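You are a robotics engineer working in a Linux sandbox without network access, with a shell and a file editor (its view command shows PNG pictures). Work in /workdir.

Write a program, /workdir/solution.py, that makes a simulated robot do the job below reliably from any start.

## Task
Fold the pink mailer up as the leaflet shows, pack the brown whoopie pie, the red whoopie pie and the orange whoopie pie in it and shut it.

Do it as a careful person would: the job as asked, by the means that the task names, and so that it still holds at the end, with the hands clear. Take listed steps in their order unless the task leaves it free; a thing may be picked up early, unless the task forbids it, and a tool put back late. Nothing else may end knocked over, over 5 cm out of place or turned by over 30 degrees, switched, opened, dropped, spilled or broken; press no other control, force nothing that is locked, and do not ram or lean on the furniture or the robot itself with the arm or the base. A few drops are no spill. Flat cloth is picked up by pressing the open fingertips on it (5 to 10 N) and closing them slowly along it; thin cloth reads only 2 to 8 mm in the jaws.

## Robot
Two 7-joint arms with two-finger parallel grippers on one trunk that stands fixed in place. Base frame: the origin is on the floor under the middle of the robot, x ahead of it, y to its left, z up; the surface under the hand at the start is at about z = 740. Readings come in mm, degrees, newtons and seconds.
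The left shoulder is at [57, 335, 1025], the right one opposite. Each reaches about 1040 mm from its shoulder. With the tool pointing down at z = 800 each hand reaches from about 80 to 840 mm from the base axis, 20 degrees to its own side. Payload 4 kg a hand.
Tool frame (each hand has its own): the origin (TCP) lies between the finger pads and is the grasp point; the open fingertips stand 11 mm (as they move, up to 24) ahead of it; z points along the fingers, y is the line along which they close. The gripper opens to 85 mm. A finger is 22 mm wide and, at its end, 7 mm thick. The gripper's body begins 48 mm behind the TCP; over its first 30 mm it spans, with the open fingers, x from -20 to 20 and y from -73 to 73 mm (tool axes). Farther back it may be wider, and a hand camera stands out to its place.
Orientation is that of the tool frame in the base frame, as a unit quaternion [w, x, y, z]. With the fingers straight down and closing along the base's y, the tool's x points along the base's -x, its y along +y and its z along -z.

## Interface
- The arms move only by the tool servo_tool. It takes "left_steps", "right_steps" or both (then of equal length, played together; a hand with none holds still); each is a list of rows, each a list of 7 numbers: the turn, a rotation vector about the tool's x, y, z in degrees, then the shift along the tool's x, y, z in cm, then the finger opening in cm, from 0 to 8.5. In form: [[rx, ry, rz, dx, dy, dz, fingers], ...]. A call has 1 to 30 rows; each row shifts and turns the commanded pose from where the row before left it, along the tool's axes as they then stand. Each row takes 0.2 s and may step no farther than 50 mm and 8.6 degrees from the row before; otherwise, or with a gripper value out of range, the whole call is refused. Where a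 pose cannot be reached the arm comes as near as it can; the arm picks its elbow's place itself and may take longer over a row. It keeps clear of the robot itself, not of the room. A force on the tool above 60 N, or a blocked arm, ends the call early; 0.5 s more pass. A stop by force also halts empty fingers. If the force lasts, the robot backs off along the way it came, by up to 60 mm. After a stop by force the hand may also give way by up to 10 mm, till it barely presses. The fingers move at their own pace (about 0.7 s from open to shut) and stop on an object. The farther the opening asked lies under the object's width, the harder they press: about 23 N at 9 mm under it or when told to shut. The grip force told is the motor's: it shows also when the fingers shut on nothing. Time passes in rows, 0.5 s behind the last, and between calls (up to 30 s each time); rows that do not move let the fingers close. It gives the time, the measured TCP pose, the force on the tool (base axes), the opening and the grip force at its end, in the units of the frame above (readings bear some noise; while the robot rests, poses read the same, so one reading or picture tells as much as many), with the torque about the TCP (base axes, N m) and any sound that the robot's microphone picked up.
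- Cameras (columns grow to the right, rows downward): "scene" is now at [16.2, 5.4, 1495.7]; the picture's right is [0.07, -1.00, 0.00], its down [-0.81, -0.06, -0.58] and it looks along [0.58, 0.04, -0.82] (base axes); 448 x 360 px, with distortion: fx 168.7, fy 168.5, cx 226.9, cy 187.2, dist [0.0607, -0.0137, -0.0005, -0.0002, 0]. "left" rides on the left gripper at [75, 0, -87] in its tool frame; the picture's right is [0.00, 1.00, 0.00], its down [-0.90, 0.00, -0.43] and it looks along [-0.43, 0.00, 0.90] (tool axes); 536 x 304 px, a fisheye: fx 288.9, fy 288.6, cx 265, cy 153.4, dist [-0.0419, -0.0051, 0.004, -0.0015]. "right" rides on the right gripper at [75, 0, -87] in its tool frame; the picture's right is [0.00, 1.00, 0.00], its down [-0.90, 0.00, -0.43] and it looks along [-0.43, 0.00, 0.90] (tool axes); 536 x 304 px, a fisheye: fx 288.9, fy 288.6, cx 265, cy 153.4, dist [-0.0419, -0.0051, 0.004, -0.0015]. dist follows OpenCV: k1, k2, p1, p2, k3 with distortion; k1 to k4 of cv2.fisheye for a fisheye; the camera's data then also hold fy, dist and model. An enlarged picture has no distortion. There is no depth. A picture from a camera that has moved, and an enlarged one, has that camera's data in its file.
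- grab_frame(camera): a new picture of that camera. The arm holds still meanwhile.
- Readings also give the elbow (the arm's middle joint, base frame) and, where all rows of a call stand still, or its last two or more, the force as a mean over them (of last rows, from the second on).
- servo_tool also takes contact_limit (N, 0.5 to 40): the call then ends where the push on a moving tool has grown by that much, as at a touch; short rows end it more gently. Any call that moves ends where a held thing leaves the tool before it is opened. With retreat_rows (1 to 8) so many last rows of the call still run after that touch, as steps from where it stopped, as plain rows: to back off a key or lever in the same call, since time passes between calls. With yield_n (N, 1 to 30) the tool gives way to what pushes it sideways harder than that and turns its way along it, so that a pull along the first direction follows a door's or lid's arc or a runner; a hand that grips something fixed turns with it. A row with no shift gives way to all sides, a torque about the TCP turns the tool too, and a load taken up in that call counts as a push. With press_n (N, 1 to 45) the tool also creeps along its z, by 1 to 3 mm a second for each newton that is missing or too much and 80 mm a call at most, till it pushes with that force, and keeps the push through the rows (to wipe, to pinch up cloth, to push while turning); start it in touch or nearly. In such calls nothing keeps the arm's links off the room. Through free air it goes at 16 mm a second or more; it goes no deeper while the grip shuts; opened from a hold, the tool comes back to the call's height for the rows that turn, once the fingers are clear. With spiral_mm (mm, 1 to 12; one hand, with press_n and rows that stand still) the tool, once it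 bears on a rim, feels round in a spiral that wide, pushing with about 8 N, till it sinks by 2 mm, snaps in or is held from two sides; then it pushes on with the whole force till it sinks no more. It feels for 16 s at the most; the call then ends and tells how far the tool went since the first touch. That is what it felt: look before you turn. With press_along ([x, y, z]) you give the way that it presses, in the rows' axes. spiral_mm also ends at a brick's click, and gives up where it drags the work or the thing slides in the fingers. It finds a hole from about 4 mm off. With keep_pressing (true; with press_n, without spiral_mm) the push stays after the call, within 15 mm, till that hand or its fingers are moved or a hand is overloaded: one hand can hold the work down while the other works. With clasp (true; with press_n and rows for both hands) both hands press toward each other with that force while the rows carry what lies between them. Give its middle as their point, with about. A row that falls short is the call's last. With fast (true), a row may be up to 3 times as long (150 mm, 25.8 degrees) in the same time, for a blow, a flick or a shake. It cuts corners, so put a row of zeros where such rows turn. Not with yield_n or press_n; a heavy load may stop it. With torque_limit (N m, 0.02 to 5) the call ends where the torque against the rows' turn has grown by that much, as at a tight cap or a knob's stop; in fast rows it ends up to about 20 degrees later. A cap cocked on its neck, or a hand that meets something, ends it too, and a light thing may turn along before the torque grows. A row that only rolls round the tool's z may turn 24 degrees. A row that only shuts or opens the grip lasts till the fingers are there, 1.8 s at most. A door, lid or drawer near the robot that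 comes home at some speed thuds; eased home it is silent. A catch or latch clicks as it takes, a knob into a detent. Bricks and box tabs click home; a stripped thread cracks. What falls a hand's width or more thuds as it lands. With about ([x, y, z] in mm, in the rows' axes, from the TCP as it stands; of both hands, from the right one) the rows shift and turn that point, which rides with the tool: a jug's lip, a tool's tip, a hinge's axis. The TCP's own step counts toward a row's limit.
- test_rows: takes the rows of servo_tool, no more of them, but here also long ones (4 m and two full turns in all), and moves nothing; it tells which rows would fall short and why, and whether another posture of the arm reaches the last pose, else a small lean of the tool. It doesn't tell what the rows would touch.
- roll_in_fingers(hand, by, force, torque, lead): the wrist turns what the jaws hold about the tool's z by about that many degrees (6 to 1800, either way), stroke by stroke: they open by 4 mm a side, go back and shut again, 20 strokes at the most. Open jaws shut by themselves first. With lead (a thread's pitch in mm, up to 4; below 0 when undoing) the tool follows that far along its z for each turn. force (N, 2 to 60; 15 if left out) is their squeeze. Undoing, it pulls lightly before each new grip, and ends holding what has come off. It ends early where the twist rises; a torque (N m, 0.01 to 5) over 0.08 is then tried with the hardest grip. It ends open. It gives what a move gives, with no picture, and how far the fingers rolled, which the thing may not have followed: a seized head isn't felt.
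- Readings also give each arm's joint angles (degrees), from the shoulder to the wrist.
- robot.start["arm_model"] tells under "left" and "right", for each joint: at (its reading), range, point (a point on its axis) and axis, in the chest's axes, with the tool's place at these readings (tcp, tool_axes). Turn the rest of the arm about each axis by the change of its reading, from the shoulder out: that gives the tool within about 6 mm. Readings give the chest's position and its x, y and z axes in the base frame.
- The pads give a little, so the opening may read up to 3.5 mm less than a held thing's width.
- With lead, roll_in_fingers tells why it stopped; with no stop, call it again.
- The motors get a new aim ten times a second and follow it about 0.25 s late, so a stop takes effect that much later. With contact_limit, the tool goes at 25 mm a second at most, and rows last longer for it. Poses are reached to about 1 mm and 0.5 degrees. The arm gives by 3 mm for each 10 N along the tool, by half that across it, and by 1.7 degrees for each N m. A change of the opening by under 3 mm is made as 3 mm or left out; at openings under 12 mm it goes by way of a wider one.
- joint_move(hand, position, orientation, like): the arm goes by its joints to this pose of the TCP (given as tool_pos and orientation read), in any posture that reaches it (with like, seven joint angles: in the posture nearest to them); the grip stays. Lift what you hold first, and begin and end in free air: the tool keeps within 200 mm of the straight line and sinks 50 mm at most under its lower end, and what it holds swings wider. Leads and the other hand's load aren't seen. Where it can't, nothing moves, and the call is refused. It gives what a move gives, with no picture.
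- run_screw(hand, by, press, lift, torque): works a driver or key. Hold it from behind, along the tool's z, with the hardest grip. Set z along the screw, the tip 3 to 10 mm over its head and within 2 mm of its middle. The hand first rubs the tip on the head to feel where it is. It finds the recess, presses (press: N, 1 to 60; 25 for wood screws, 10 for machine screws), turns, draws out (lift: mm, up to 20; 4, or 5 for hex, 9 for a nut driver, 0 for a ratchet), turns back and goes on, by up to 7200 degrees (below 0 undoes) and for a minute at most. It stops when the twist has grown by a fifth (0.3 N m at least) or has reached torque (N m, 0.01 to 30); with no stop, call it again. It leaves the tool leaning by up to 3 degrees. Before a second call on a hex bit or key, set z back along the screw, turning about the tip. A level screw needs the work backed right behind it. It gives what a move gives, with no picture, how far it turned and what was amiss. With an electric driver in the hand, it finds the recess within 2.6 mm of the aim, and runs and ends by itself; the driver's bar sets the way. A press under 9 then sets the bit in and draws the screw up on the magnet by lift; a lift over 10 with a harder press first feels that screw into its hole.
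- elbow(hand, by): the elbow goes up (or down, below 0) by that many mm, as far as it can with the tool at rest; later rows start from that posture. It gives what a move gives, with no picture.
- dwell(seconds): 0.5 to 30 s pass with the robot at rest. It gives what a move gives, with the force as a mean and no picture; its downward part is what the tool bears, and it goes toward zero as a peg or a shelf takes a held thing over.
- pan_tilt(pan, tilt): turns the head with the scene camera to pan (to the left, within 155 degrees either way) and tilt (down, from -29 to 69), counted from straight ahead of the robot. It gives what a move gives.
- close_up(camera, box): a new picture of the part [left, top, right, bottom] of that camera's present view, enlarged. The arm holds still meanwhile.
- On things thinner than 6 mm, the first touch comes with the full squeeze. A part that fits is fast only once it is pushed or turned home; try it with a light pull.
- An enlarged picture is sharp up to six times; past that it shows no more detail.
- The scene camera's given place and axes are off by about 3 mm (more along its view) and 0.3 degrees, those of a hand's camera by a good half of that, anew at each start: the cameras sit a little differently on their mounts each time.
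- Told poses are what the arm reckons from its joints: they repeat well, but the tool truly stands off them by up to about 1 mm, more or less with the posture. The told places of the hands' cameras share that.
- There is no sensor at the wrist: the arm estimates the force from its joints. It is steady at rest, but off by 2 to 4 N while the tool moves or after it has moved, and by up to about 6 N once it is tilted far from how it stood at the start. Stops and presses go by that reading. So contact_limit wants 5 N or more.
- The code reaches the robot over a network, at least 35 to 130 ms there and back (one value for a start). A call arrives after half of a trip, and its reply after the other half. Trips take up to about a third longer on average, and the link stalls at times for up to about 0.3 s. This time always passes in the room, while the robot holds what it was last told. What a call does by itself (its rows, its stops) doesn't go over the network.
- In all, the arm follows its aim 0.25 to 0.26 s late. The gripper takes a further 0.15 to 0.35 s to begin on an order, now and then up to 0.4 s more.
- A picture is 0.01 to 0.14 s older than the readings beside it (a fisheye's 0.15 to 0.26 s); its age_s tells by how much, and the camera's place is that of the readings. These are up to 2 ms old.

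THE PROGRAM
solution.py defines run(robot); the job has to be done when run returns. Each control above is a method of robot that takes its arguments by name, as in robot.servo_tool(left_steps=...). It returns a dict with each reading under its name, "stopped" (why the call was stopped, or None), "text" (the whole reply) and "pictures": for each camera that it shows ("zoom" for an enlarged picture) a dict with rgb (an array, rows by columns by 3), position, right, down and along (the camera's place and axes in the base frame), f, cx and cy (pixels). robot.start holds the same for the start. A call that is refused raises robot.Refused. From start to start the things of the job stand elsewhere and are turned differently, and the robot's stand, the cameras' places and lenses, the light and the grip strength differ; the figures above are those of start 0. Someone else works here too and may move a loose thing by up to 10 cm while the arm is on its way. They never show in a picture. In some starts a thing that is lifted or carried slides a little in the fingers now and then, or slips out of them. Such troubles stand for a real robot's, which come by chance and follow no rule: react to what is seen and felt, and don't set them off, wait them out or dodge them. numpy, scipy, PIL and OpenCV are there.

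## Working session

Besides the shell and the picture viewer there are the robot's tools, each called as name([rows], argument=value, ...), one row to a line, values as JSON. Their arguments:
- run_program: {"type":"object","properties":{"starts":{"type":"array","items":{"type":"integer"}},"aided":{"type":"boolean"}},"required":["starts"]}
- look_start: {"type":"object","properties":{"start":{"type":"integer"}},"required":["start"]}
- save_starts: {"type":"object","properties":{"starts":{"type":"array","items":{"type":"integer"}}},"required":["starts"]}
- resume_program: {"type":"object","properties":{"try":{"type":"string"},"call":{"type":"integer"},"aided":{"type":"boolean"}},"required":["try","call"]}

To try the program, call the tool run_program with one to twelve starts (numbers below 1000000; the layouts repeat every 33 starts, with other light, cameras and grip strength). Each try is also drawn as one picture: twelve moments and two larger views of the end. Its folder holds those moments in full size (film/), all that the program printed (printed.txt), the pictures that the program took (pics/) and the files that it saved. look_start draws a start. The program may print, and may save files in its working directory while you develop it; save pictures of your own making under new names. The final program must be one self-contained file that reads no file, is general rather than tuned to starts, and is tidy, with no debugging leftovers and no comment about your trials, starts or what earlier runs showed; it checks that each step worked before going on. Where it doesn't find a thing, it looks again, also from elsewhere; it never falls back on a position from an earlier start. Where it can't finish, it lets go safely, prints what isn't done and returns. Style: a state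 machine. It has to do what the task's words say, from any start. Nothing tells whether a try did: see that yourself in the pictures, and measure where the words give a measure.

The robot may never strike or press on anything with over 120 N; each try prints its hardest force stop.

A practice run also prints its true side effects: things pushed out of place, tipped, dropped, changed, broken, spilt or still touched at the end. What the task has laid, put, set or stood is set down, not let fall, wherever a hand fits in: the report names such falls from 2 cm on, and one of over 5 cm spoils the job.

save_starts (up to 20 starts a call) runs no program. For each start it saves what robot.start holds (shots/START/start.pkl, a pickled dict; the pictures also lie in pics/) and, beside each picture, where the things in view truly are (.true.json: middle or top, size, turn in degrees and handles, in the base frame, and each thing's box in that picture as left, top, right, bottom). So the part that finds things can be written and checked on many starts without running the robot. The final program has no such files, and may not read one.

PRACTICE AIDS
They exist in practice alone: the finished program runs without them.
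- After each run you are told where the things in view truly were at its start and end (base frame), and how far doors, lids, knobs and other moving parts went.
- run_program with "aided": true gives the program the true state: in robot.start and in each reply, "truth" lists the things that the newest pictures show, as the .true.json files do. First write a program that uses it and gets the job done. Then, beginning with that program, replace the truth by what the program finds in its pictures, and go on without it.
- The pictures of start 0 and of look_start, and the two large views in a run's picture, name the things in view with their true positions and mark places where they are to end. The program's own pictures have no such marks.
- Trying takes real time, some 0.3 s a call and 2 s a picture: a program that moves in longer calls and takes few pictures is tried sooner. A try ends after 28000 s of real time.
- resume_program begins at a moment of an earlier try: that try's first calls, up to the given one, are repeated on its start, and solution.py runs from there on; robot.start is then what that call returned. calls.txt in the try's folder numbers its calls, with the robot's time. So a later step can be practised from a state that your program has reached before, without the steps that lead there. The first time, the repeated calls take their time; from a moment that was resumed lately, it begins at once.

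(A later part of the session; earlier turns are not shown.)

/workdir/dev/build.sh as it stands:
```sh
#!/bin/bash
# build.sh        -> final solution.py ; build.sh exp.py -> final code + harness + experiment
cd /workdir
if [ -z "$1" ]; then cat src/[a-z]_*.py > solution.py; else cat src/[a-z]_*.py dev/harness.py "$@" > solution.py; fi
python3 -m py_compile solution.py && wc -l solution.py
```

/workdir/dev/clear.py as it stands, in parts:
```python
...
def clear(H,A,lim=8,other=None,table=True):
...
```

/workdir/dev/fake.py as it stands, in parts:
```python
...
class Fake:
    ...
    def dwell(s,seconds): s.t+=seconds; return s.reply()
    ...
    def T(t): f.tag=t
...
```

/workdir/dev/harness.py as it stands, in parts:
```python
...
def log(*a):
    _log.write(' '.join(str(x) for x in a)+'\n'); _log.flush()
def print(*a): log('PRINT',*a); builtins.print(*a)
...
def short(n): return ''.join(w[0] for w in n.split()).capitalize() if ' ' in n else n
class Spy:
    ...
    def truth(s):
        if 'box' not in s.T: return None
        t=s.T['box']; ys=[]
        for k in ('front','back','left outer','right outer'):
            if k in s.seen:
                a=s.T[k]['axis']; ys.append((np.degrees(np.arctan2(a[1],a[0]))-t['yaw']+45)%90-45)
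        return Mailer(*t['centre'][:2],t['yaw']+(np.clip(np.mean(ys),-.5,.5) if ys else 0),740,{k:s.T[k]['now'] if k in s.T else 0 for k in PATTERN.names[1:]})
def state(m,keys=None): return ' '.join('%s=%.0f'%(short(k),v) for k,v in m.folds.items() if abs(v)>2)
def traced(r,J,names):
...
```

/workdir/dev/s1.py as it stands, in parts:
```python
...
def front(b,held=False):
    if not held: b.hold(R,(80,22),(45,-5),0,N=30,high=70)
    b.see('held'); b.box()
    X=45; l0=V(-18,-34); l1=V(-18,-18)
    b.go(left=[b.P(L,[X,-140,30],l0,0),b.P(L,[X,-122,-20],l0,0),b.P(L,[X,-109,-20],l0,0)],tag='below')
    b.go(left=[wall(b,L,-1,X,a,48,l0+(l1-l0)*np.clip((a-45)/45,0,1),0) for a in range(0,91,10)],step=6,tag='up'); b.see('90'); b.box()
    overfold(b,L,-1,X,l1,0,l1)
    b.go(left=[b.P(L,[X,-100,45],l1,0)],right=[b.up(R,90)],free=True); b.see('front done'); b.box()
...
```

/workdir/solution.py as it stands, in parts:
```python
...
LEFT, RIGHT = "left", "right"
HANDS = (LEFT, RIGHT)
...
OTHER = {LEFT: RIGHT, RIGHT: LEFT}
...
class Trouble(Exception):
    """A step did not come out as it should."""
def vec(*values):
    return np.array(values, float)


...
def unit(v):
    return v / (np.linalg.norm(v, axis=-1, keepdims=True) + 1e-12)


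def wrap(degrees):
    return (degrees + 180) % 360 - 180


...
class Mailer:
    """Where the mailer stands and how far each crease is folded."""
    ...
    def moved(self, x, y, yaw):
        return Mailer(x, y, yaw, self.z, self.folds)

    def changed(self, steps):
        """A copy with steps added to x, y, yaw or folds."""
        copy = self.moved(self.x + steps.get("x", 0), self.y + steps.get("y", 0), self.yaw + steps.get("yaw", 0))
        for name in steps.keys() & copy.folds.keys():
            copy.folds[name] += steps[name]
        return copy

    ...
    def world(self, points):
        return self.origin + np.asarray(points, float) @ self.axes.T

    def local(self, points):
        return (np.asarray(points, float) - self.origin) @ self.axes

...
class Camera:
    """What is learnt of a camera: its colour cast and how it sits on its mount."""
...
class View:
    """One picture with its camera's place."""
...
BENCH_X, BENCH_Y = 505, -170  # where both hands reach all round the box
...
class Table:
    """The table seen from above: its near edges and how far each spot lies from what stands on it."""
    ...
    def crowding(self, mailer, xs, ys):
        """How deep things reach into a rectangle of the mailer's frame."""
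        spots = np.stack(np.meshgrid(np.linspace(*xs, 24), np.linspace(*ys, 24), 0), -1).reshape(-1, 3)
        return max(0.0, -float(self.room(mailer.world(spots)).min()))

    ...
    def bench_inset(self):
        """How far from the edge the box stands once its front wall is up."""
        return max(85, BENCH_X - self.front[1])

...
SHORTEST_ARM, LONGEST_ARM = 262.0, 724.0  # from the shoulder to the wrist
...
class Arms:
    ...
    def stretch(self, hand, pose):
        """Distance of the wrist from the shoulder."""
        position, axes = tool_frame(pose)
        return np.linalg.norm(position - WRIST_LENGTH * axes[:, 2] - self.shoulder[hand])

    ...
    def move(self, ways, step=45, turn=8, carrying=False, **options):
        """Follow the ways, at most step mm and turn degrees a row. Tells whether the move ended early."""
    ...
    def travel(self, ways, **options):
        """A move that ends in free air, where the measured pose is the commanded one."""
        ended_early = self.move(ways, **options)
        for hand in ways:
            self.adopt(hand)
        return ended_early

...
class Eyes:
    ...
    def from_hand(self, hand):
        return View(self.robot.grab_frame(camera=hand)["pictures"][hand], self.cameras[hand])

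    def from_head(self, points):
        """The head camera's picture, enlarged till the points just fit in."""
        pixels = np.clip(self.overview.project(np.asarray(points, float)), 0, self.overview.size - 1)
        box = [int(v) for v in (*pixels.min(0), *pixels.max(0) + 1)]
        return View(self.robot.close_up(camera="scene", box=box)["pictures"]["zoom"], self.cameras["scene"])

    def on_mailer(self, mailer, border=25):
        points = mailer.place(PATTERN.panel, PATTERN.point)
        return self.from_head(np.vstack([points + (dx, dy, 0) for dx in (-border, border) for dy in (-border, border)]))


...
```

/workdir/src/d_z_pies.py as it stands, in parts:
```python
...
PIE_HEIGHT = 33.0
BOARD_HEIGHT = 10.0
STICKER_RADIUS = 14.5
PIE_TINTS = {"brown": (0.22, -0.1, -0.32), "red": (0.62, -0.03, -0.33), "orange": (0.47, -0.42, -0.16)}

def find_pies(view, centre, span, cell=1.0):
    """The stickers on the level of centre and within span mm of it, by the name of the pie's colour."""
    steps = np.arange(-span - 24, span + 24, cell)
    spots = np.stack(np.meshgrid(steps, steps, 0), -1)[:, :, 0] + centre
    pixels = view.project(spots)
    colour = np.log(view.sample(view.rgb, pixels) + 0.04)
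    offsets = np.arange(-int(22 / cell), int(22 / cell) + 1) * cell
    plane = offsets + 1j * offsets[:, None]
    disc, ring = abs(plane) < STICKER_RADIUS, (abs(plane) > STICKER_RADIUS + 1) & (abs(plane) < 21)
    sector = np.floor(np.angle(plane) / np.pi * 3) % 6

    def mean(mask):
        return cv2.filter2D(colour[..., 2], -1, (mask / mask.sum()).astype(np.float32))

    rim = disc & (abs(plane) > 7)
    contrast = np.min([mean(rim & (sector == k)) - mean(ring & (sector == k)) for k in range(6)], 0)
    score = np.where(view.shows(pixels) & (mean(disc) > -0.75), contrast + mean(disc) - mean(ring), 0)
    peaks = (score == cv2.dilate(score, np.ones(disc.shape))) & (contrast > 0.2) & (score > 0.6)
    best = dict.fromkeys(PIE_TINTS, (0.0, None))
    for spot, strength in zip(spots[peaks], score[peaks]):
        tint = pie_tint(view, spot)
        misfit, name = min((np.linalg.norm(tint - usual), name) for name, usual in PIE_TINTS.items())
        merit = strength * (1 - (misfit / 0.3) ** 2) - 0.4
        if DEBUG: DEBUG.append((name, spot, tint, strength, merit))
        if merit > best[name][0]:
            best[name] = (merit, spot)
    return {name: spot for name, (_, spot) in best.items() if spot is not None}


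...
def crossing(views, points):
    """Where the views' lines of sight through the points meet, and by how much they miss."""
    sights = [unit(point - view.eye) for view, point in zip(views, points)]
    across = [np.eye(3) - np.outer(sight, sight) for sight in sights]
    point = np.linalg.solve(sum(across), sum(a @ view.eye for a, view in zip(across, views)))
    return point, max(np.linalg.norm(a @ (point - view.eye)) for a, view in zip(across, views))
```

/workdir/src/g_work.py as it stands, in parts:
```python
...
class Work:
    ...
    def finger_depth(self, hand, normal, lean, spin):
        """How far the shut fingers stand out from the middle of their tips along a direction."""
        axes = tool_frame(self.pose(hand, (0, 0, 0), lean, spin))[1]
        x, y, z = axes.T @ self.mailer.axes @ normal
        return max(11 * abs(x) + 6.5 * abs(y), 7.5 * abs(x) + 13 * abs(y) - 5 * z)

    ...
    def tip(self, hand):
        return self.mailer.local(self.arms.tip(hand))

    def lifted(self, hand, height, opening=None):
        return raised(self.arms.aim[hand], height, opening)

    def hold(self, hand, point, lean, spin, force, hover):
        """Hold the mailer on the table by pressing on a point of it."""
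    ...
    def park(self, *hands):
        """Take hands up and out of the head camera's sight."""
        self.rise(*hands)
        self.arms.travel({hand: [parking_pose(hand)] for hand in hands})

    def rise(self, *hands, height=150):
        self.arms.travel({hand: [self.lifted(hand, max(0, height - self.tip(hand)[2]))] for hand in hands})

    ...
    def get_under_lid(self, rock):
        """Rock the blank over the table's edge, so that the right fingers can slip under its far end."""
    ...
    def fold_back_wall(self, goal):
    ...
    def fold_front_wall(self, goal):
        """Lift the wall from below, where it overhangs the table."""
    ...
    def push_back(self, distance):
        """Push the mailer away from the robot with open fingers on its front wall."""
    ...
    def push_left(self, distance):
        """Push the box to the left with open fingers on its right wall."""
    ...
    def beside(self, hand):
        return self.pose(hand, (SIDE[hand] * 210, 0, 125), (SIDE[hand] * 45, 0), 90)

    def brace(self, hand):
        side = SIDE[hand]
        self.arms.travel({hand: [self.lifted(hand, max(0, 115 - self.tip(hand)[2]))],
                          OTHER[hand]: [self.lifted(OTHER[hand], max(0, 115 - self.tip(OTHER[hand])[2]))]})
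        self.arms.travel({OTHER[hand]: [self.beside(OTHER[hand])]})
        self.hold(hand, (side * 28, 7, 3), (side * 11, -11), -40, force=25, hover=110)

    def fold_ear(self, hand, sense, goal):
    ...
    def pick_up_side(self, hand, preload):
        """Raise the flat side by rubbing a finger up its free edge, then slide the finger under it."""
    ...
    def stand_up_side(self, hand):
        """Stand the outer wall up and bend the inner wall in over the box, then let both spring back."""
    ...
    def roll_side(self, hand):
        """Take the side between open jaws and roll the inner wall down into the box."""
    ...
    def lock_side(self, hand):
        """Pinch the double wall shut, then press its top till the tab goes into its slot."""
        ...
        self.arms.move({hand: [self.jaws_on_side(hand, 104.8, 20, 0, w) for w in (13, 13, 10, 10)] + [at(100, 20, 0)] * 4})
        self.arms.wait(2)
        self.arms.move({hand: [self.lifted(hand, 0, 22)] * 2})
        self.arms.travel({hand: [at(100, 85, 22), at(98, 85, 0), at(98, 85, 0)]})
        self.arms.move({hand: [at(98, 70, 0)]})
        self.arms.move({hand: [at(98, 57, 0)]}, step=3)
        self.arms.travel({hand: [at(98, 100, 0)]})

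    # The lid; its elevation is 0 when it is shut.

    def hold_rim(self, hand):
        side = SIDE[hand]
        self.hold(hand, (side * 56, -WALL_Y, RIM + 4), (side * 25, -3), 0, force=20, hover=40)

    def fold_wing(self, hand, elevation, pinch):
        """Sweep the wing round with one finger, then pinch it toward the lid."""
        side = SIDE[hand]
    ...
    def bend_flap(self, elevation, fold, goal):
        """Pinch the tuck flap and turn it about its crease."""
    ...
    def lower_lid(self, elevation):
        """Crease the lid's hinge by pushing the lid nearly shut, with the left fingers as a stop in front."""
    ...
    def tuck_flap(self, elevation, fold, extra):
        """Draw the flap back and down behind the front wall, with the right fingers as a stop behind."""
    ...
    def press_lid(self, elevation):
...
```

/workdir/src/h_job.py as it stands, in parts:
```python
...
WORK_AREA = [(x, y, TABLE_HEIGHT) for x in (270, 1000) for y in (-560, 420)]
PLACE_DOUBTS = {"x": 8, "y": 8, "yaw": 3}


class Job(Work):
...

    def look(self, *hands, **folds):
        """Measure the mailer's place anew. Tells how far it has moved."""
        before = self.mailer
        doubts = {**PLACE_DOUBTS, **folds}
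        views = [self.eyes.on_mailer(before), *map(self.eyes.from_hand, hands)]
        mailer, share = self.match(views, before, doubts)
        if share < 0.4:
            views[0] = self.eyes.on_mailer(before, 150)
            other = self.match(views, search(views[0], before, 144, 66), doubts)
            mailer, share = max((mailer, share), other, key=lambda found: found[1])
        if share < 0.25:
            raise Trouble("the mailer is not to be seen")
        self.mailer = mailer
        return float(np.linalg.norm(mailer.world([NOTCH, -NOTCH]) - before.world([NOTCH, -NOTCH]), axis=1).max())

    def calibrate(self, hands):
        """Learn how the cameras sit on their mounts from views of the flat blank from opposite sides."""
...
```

```bash
cd /workdir && python3 - <<'EOF'
p='src/d_z_pies.py'; s=open(p).read()
s=s.replace('{"brown": (0.22, -0.1, -0.32), "red": (0.62, -0.03, -0.33), "orange": (0.47, -0.42, -0.16)}','{"brown": (0.24, -0.08, -0.3), "red": (0.59, -0.01, -0.31), "orange": (0.41, -0.4, -0.16)}')
s=s.replace("        if DEBUG: DEBUG.append((name, spot, tint, strength, merit))\n","")
open(p,'w').write(s)
p='src/g_work.py'; s=open(p).read()
s=s.replace("(side * 25, -3), 0, force=20, hover=40)","(side * 52, -3), 90, force=20, hover=40)")
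s=s.replace('''    # The lid; its elevation''','''    # The pies are soft, so the left hand holds them lightly by their upper half.

    PIE_LEAN = (0, -12)
    PIE_GRIP = 48

    def at_pie(self, sticker, height, opening, shift=(0, 0)):
        """The pose with the fingertips this high above a pie's foot."""
        pose = vec(*sticker[:2] + shift, sticker[2] - PIE_HEIGHT + height, -12, 0, -180, opening)
        while self.arms.stretch(LEFT, pose) > LONGEST_ARM and pose[3] > -32:
            pose[3] -= 1
        return pose

    def in_box(self, x, y, z, opening):
        return self.pose(LEFT, (x, y, z), self.PIE_LEAN, 0, opening)

    def round_lid(self, start, end):
        """Corners of a way between the pies' side of the table and the box that keeps off the open lid."""
        def corner(pose):
            x, y, z = self.mailer.local(pose[:3])
            return vec(*self.mailer.world((min(x, -245) if y > 0 else -190, y, z)), *pose[3:])

        return [corner(start), corner(end)]

    def grip_pie(self, sticker):
        self.arms.move({LEFT: [self.at_pie(sticker, 13, 70)]}, step=10)
        self.arms.move({LEFT: [self.at_pie(sticker, 13, self.PIE_GRIP)] * 6})

    def lift_pie(self, sticker):
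        return not self.arms.move({LEFT: [self.at_pie(sticker, 28, self.PIE_GRIP)]}, step=6, carrying=True)

    def carry_pie(self, x, y):
        """Take the pie over the wall and down to the floor. Tells whether it is still in the fingers."""
        start, end = self.lifted(LEFT, 68 - self.tip(LEFT)[2]), self.in_box(x, y - 15, 84, self.PIE_GRIP)
        way = [start, *self.round_lid(start, self.in_box(0, -5, 84, self.PIE_GRIP)), end]
        return not (self.arms.move({LEFT: way + [self.in_box(x, y, 50, self.PIE_GRIP)]}, step=25, carrying=True)
                    or self.arms.move({LEFT: [self.in_box(x, y, 16, self.PIE_GRIP)]}, step=7, carrying=True))

    def release_pie(self):
        self.arms.move({LEFT: [self.lifted(LEFT, 0, 56)] * 4})
        x, y, _ = self.tip(LEFT)
        self.arms.move({LEFT: [self.in_box(x, y - 6, 50, 56)]}, step=12)
        self.arms.travel({LEFT: [self.in_box(x, y - 18, 95, 56), self.in_box(0, -5, 95, 0)]})

    def shove_pie(self, place, goal):
        """Push a pie on the box's floor from its place to the goal with the shut fingers."""
        way = unit(vec(*goal, 0) - vec(*place, 0))
        reach = 26.5 + self.finger_depth(LEFT, way, self.PIE_LEAN, 0)

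        def behind(point, gap, z):
            return self.in_box(*(point - (reach + gap) * way[:2]), z, 0)

        self.arms.move({LEFT: [behind(place, 5, 95), behind(place, 5, 45)]}, step=25)
        self.arms.move({LEFT: [behind(place, 5, 14), behind(goal, 0, 14), behind(goal, 5, 14)]}, step=7)
        self.arms.travel({LEFT: [behind(goal, 5, 60), self.in_box(0, -5, 95, 0)]})

    # The lid; its elevation''')
open(p,'w').write(s)
p='src/h_job.py'; s=open(p).read()
s=s.replace('''PLACE_DOUBTS = {"x": 8, "y": 8, "yaw": 3}
''','''PLACE_DOUBTS = {"x": 8, "y": 8, "yaw": 3}
PIE_PLACES = {"brown": (-60, 19), "red": (60, 19), "orange": (0, -7)}
''')
s=s.replace('''    def look(self, *hands, **folds):
        """Measure the mailer's place anew. Tells how far it has moved."""
        before = self.mailer
        doubts = {**PLACE_DOUBTS, **folds}
        views = [self.eyes.on_mailer(before), *map(self.eyes.from_hand, hands)]
''','''    def expect(self, folds):
        self.mailer.folds.update(folds)

    def look(self, *creases):
        """Measure the mailer's place and folds anew, above all the named ones. Tells how far it has moved."""
        before = self.mailer
        doubts = {name: 10 if name in creases else 2 for name, angle in before.folds.items()
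                  if name in creases or abs(angle) > 5} | PLACE_DOUBTS
        views = [self.eyes.on_mailer(before), *map(self.eyes.from_hand, HANDS)]
''')
s+='''
    def calibrate_all(self):
        self.park(*HANDS)
        self.calibrate(HANDS)

    def raise_back_wall(self):
        self.look()
        self.get_under_lid(True)
        self.expect({"back": 16})
        self.look("back", "lid")
        self.fold_back_wall(156)
        self.expect({"back": 92, "lid": -20, "left back ear": -38, "right back ear": -38})
        self.look("back", "lid", "left back ear", "right back ear")

    def raise_front_wall(self):
        self.hold(RIGHT, (80, 22, 3), (45, -5), 0, force=30, hover=67)
        self.look()
        self.fold_front_wall(156)
        self.expect({"front": 93, "left front ear": -38, "right front ear": -38})
        self.look("front", "left front ear", "right front ear")

    def move_to_bench(self):
        distance = self.table.bench_inset() - (self.mailer.origin @ self.table.front[0] - self.table.front[1])
        self.push_back(distance)
        self.mailer = self.mailer.moved(*self.mailer.world((0, distance, 0))[:2], self.mailer.yaw)
        self.look()

    def fold_ears(self):
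        for hand in (RIGHT, LEFT):
            self.brace(OTHER[hand])
            self.look()
            for sense, ear in ((-1, hand + " front ear"), (1, hand + " back ear")):
                self.fold_ear(hand, sense, 155)
                self.expect({ear: 86})
                self.look(ear)

    def close_side(self, hand):
        outer, top, inner = (f"{hand} {part}" for part in ("outer", "top", "inner"))
        self.pick_up_side(hand, 5)
        self.expect({outer: 24})
        self.look(outer, top, inner)
        self.stand_up_side(hand)
        self.expect({outer: 49, top: 25, inner: 25})
        self.look(outer, top, inner)
        self.roll_side(hand)
        self.lock_side(hand)
        self.expect({outer: 90, top: 90, inner: 90, hand + " front ear": 90, hand + " back ear": 90})
        self.look(outer, top, inner)

    def close_left_side(self):
        self.close_side(LEFT)

    def close_right_side(self):
        self.brace(LEFT)
        self.look()
        self.close_side(RIGHT)

    def bring_near(self):
        self.rise(*HANDS)
        self.park(LEFT)
        self.look()
        room = [d for d in range(20, int(BENCH_Y - self.mailer.y), 5)
                if not self.table.crowding(self.mailer, (-215 - d, -100), (-70, 200))]
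        if room:
            self.push_left(max(room))
            self.mailer = self.mailer.moved(*self.mailer.world((-max(room), 0, 0))[:2], self.mailer.yaw)
        self.park(RIGHT)
        self.look()

    def spot_pie(self, colour):
        for x, y, span in ((690, 190, 280), (640, -60, 400)):
            centre = vec(x, y, self.mailer.z + BOARD_HEIGHT + PIE_HEIGHT)
            view = self.eyes.from_head([centre + (dx, dy, 0) for dx in (-span, span) for dy in (-span, span)])
            sticker = find_pies(view, centre, span, 1.5).get(colour)
            if sticker is not None:
                return sticker
        raise Trouble(f"the {colour} pie is not to be seen")

    def home_in_on_pie(self, colour, sticker):
        """Bring the open left hand just over the pie, and measure where its sticker is."""
        for _ in range(4):
            views, points = [], []
            for height, shift in ((120, (-15, -60)), (52, (0, 0))):
                self.arms.travel({LEFT: [self.at_pie(sticker, height, 70, shift)]})
                views.append(self.eyes.from_hand(LEFT))
                sticker = find_pies(views[-1], sticker, 130).get(colour)
                if sticker is None:
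                    raise Trouble(f"the {colour} pie is not to be seen")
                points.append(sticker)
            point, miss = crossing(views, points)
            if miss < 2 and -4 < point[2] - self.mailer.z - PIE_HEIGHT < BOARD_HEIGHT + 6:
                return point
        raise Trouble(f"the {colour} pie does not keep its place")

    def pack_pie(self, colour):
        x, y = PIE_PLACES[colour]
        sticker = self.spot_pie(colour)
        hover = self.at_pie(sticker, 120, 70, (-15, -60))
        if self.tip(LEFT)[0] > -150:
            self.arms.travel({LEFT: self.round_lid(self.arms.aim[LEFT], hover)})
        sticker = self.home_in_on_pie(colour, sticker)
        self.grip_pie(sticker)
        if not (self.lift_pie(sticker) and self.carry_pie(np.clip(x, -28, 28), y)):
            raise Trouble(f"the {colour} pie slipped from the fingers")
        self.release_pie()
        if x:
            self.shove_pie(self.packed_pies()[colour], vec(x, y))
        self.packed_pies()
        self.look()

    def packed_pies(self):
        """Where the pies lie in the box, as the left hand sees them from above it."""
        pies = find_pies(self.eyes.from_hand(LEFT), self.mailer.world((0, 0, 3 + PIE_HEIGHT)), 100)
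        places = {colour: self.mailer.local(sticker)[:2] for colour, sticker in pies.items()}
        return {colour: place for colour, place in places.items() if (np.abs(place) < (80, 36)).all()}

    def pack(self):
        for colour in PIE_PLACES:
            self.pack_pie(colour)

    def elevation(self):
        return 180 - self.mailer.folds["back"] - self.mailer.folds["lid"]

    def fold_wings(self):
        for hand in HANDS:
            self.rise(*HANDS, height=100)
            self.arms.travel({hand: [self.beside(hand)], OTHER[hand]: [self.beside(OTHER[hand])]})
            self.hold_rim(OTHER[hand])
            self.look("lid")
            self.fold_wing(hand, self.elevation(), 18)
            self.expect({hand + " wing": 93})
            self.look(hand + " wing", "lid")

    def crease_flap(self):
        self.bend_flap(self.elevation(), 0, 118)
        self.expect({"flap": 62})
        self.look("flap", "lid")

    def crease_lid(self):
        self.lower_lid(self.elevation())
        self.expect({"lid": 46})
        self.look("flap", "lid")

    def tuck_in(self):
        self.tuck_flap(self.elevation(), self.mailer.folds["flap"], 0)
        self.expect({"lid": 71, "flap": 100})
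        self.look("flap", "lid")

    def press_shut(self):
        self.press_lid(self.elevation())
        self.expect({"lid": 90, "flap": 90})
        self.park(*HANDS)
        self.look("lid")

    STATES = ("survey", "lay_at_edge", "calibrate_all", "raise_back_wall", "raise_front_wall", "move_to_bench",
              "fold_ears", "close_left_side", "close_right_side", "bring_near", "pack", "fold_wings", "crease_flap",
              "crease_lid", "tuck_in", "press_shut")
'''
open(p,'w').write(s)
p='dev/harness.py'; s=open(p).read()
s=s[:s.index('def state(')]+'''def save_state(r,J,name):
    o=J.eyes.overview
    d=dict(name=name,n=r.n,mailer=J.mailer and vars(J.mailer),cams={k:(c.grey,c.error) for k,c in J.eyes.cameras.items()},over=o and {k:v for k,v in o.picture.items() if k!='rgb'},
        table=J.table and {**vars(J.table),'distances':J.table.distances.astype(np.float16)},aim=J.arms.aim,shoulder=J.arms.shoulder,extra={k:v for k,v in vars(J).items() if k not in('arms','eyes','mailer','table') and not callable(v)})
    pickle.dump(d,open('state_%03d_%s.pkl'%(r.n,name),'wb'))
def load_state(r,blob):
    import base64,zlib
    d=pickle.loads(zlib.decompress(base64.b64decode(blob))); r.n=d['n']
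    if 'left_tool_pos' not in r.start: r.start=r.dwell(seconds=0.5)
    r.start={**r.start,'arm_model':{h:{'point':np.zeros((2,3))} for h in HANDS},'pictures':{h:{'rgb':np.zeros((20,20,3),np.uint8)} for h in HANDS}}
    J=Job(r); J.arms.shoulder=d['shoulder']; J.arms.aim=d['aim']; J.mailer=Mailer(**d['mailer']); vars(J).update(d['extra'])
    for k,(g,e) in d['cams'].items(): J.eyes.cameras[k].grey=g; J.eyes.cameras[k].error=e
    J.eyes.overview=View({**d['over'],'rgb':np.zeros((360,448,3),np.uint8)},Camera('scene'))
    J.table=Table.__new__(Table); vars(J.table).update(d['table']); J.table.distances=J.table.distances.astype(np.float32)
    return J,d['name']
def traced(r,J):
    views=[]; seen=set()
    for nm in ('from_hand','from_head'):
        def mk(f):
            def g(*a): v=f(*a); views.append(v); seen.update(r.seen); return v
            return g
        setattr(J.eyes,nm,mk(getattr(J.eyes,nm)))
    def mk(name):
        f=getattr(J,name)
        def g(*a,**k):
            before=J.mailer and J.mailer.changed({}); views.clear(); seen.clear(); out=None
            try: out=f(*a,**k)
            finally:
                if name in ('look','calibrate'):
                    t=r.truth(); m=J.mailer
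                    if t: fs=' '.join('%s %.0f/%s'%(short(k),v,'%.0f'%t.folds[k] if k in seen else '?') for k,v in m.folds.items() if k in a or (k in seen and abs(v-t.folds[k])>4))
                    else: fs=' '.join('%s %.0f'%(short(k),v) for k,v in m.folds.items() if k in a)
                    log('  ',r.n,'t%.0f'%r.t,name,'%.0f %.0f %.1f'%(m.x,m.y,m.yaw),'mv %.0f'%(out or 0),'err %.1f %.1f %.1f'%(m.x-t.x,m.y-t.y,wrap(m.yaw-t.yaw)) if t else '',fs)
                    pickle.dump(dict(views=[(v.camera.name,v.picture,v.camera.grey,v.camera.error) for v in views],before=vars(before),after=vars(m),truth=t and vars(t),seen=set(seen),args=a),open('look_%03d.pkl'%r.n,'wb'))
                elif name in('home_in_on_pie','spot_pie') and out is not None and a[0]+' whoopie pie' in r.T: log('  ',r.n,name,a[0],out,'err',out-r.T[a[0]+' whoopie pie']['centre']-vec(0,0,16.5))
                elif name=='packed_pies': log('  ',r.n,name,out,'truth',[J.mailer.local(t['centre']) for k,t in r.T.items() if k.endswith('whoopie pie')])
                else: log('  ',r.n,'t%.0f'%r.t,name,[x if isinstance(x,str) else round(float(x)) for x in a if isinstance(x,(str,int,float))],'' if out is None else out)
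            return out
        setattr(J,name,g)
    for n in TRACE:
        if hasattr(J,n): mk(n)
TRACE=['look','calibrate','slide_blank','home_in_on_pie','packed_pies','bend_flap','push_left']
BLOB=None; LAST=None
def run(robot):
    r=Spy(robot)
    J,first=load_state(r,BLOB) if BLOB else (Job(r),Job.STATES[0])
    traced(r,J)
    for name in Job.STATES[Job.STATES.index(first):]:
        log(r.n,'t%.0f'%r.t,'==',name); save_state(r,J,name)
        try: getattr(J,name)()
        except Exception: log(traceback.format_exc()[-700:]); break
        if name==LAST: break
'''
open(p,'w').write(s)
EOF
cat > dev/resume.py <<'EOF'
# resume.py TRYDIRPREFIX STATE [LAST] [extra.py] -> builds solution.py for resume; prints try and call
import sys,glob,base64,zlib,subprocess
d=glob.glob('/workdir/runs/'+sys.argv[1]+'*')[0]; f=sorted(glob.glob(d+'/state_*'+sys.argv[2]+'*.pkl'))[0]
open('/tmp/blob.py','w').write('BLOB=%r\nLAST=%r\n'%(base64.b64encode(zlib.compress(open(f,'rb').read())).decode(),sys.argv[3] if len(sys.argv)>3 else None))
subprocess.run(['/workdir/dev/build.sh','/tmp/blob.py',*sys.argv[4:]]); print(d.split('/')[-1],f.split('/')[-1])
EOF
echo > dev/none.py; dev/build.sh dev/none.py; python3 dev/fake.py 392 -180 505 -180 | tail -12
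```

```text
1637 solution.py
roll left     l 452..582  r 398..398  hands 30
lift right    l 578..578  r 459..556  hands 60
roll right    l 578..578  r 390..556  hands 30
left          l 419..598  r 410..521  hands 38
rim right     l 434..459  r 414..521  hands inf
wing left     l 494..607  r 415..415  hands 142
rim left      l 429..552  r 414..539  hands inf
wing right    l 429..429  r 576..687  hands 142
flap          l 429..429  r 290..649  hands 34
lower         l 333..505  r 308..670  hands 69
tuck          l 333..645  r 603..667  hands 59
press         l 333..333  r 444..664  hands 133
```

```bash
cd /workdir && ls && wc -l src/*.py dev/harness.py dev/resume.py
```

```text
__pycache__
dev
pics
runs
shots
solution.py
src
start0
view
   53 src/a_head.py
  150 src/b_model.py
  231 src/c_vision.py
  106 src/d_table.py
   55 src/d_z_pies.py
  186 src/e_arms.py
   28 src/f_eyes.py
  494 src/g_work.py
  245 src/h_job.py
   88 dev/harness.py
    5 dev/resume.py
 1641 total
```

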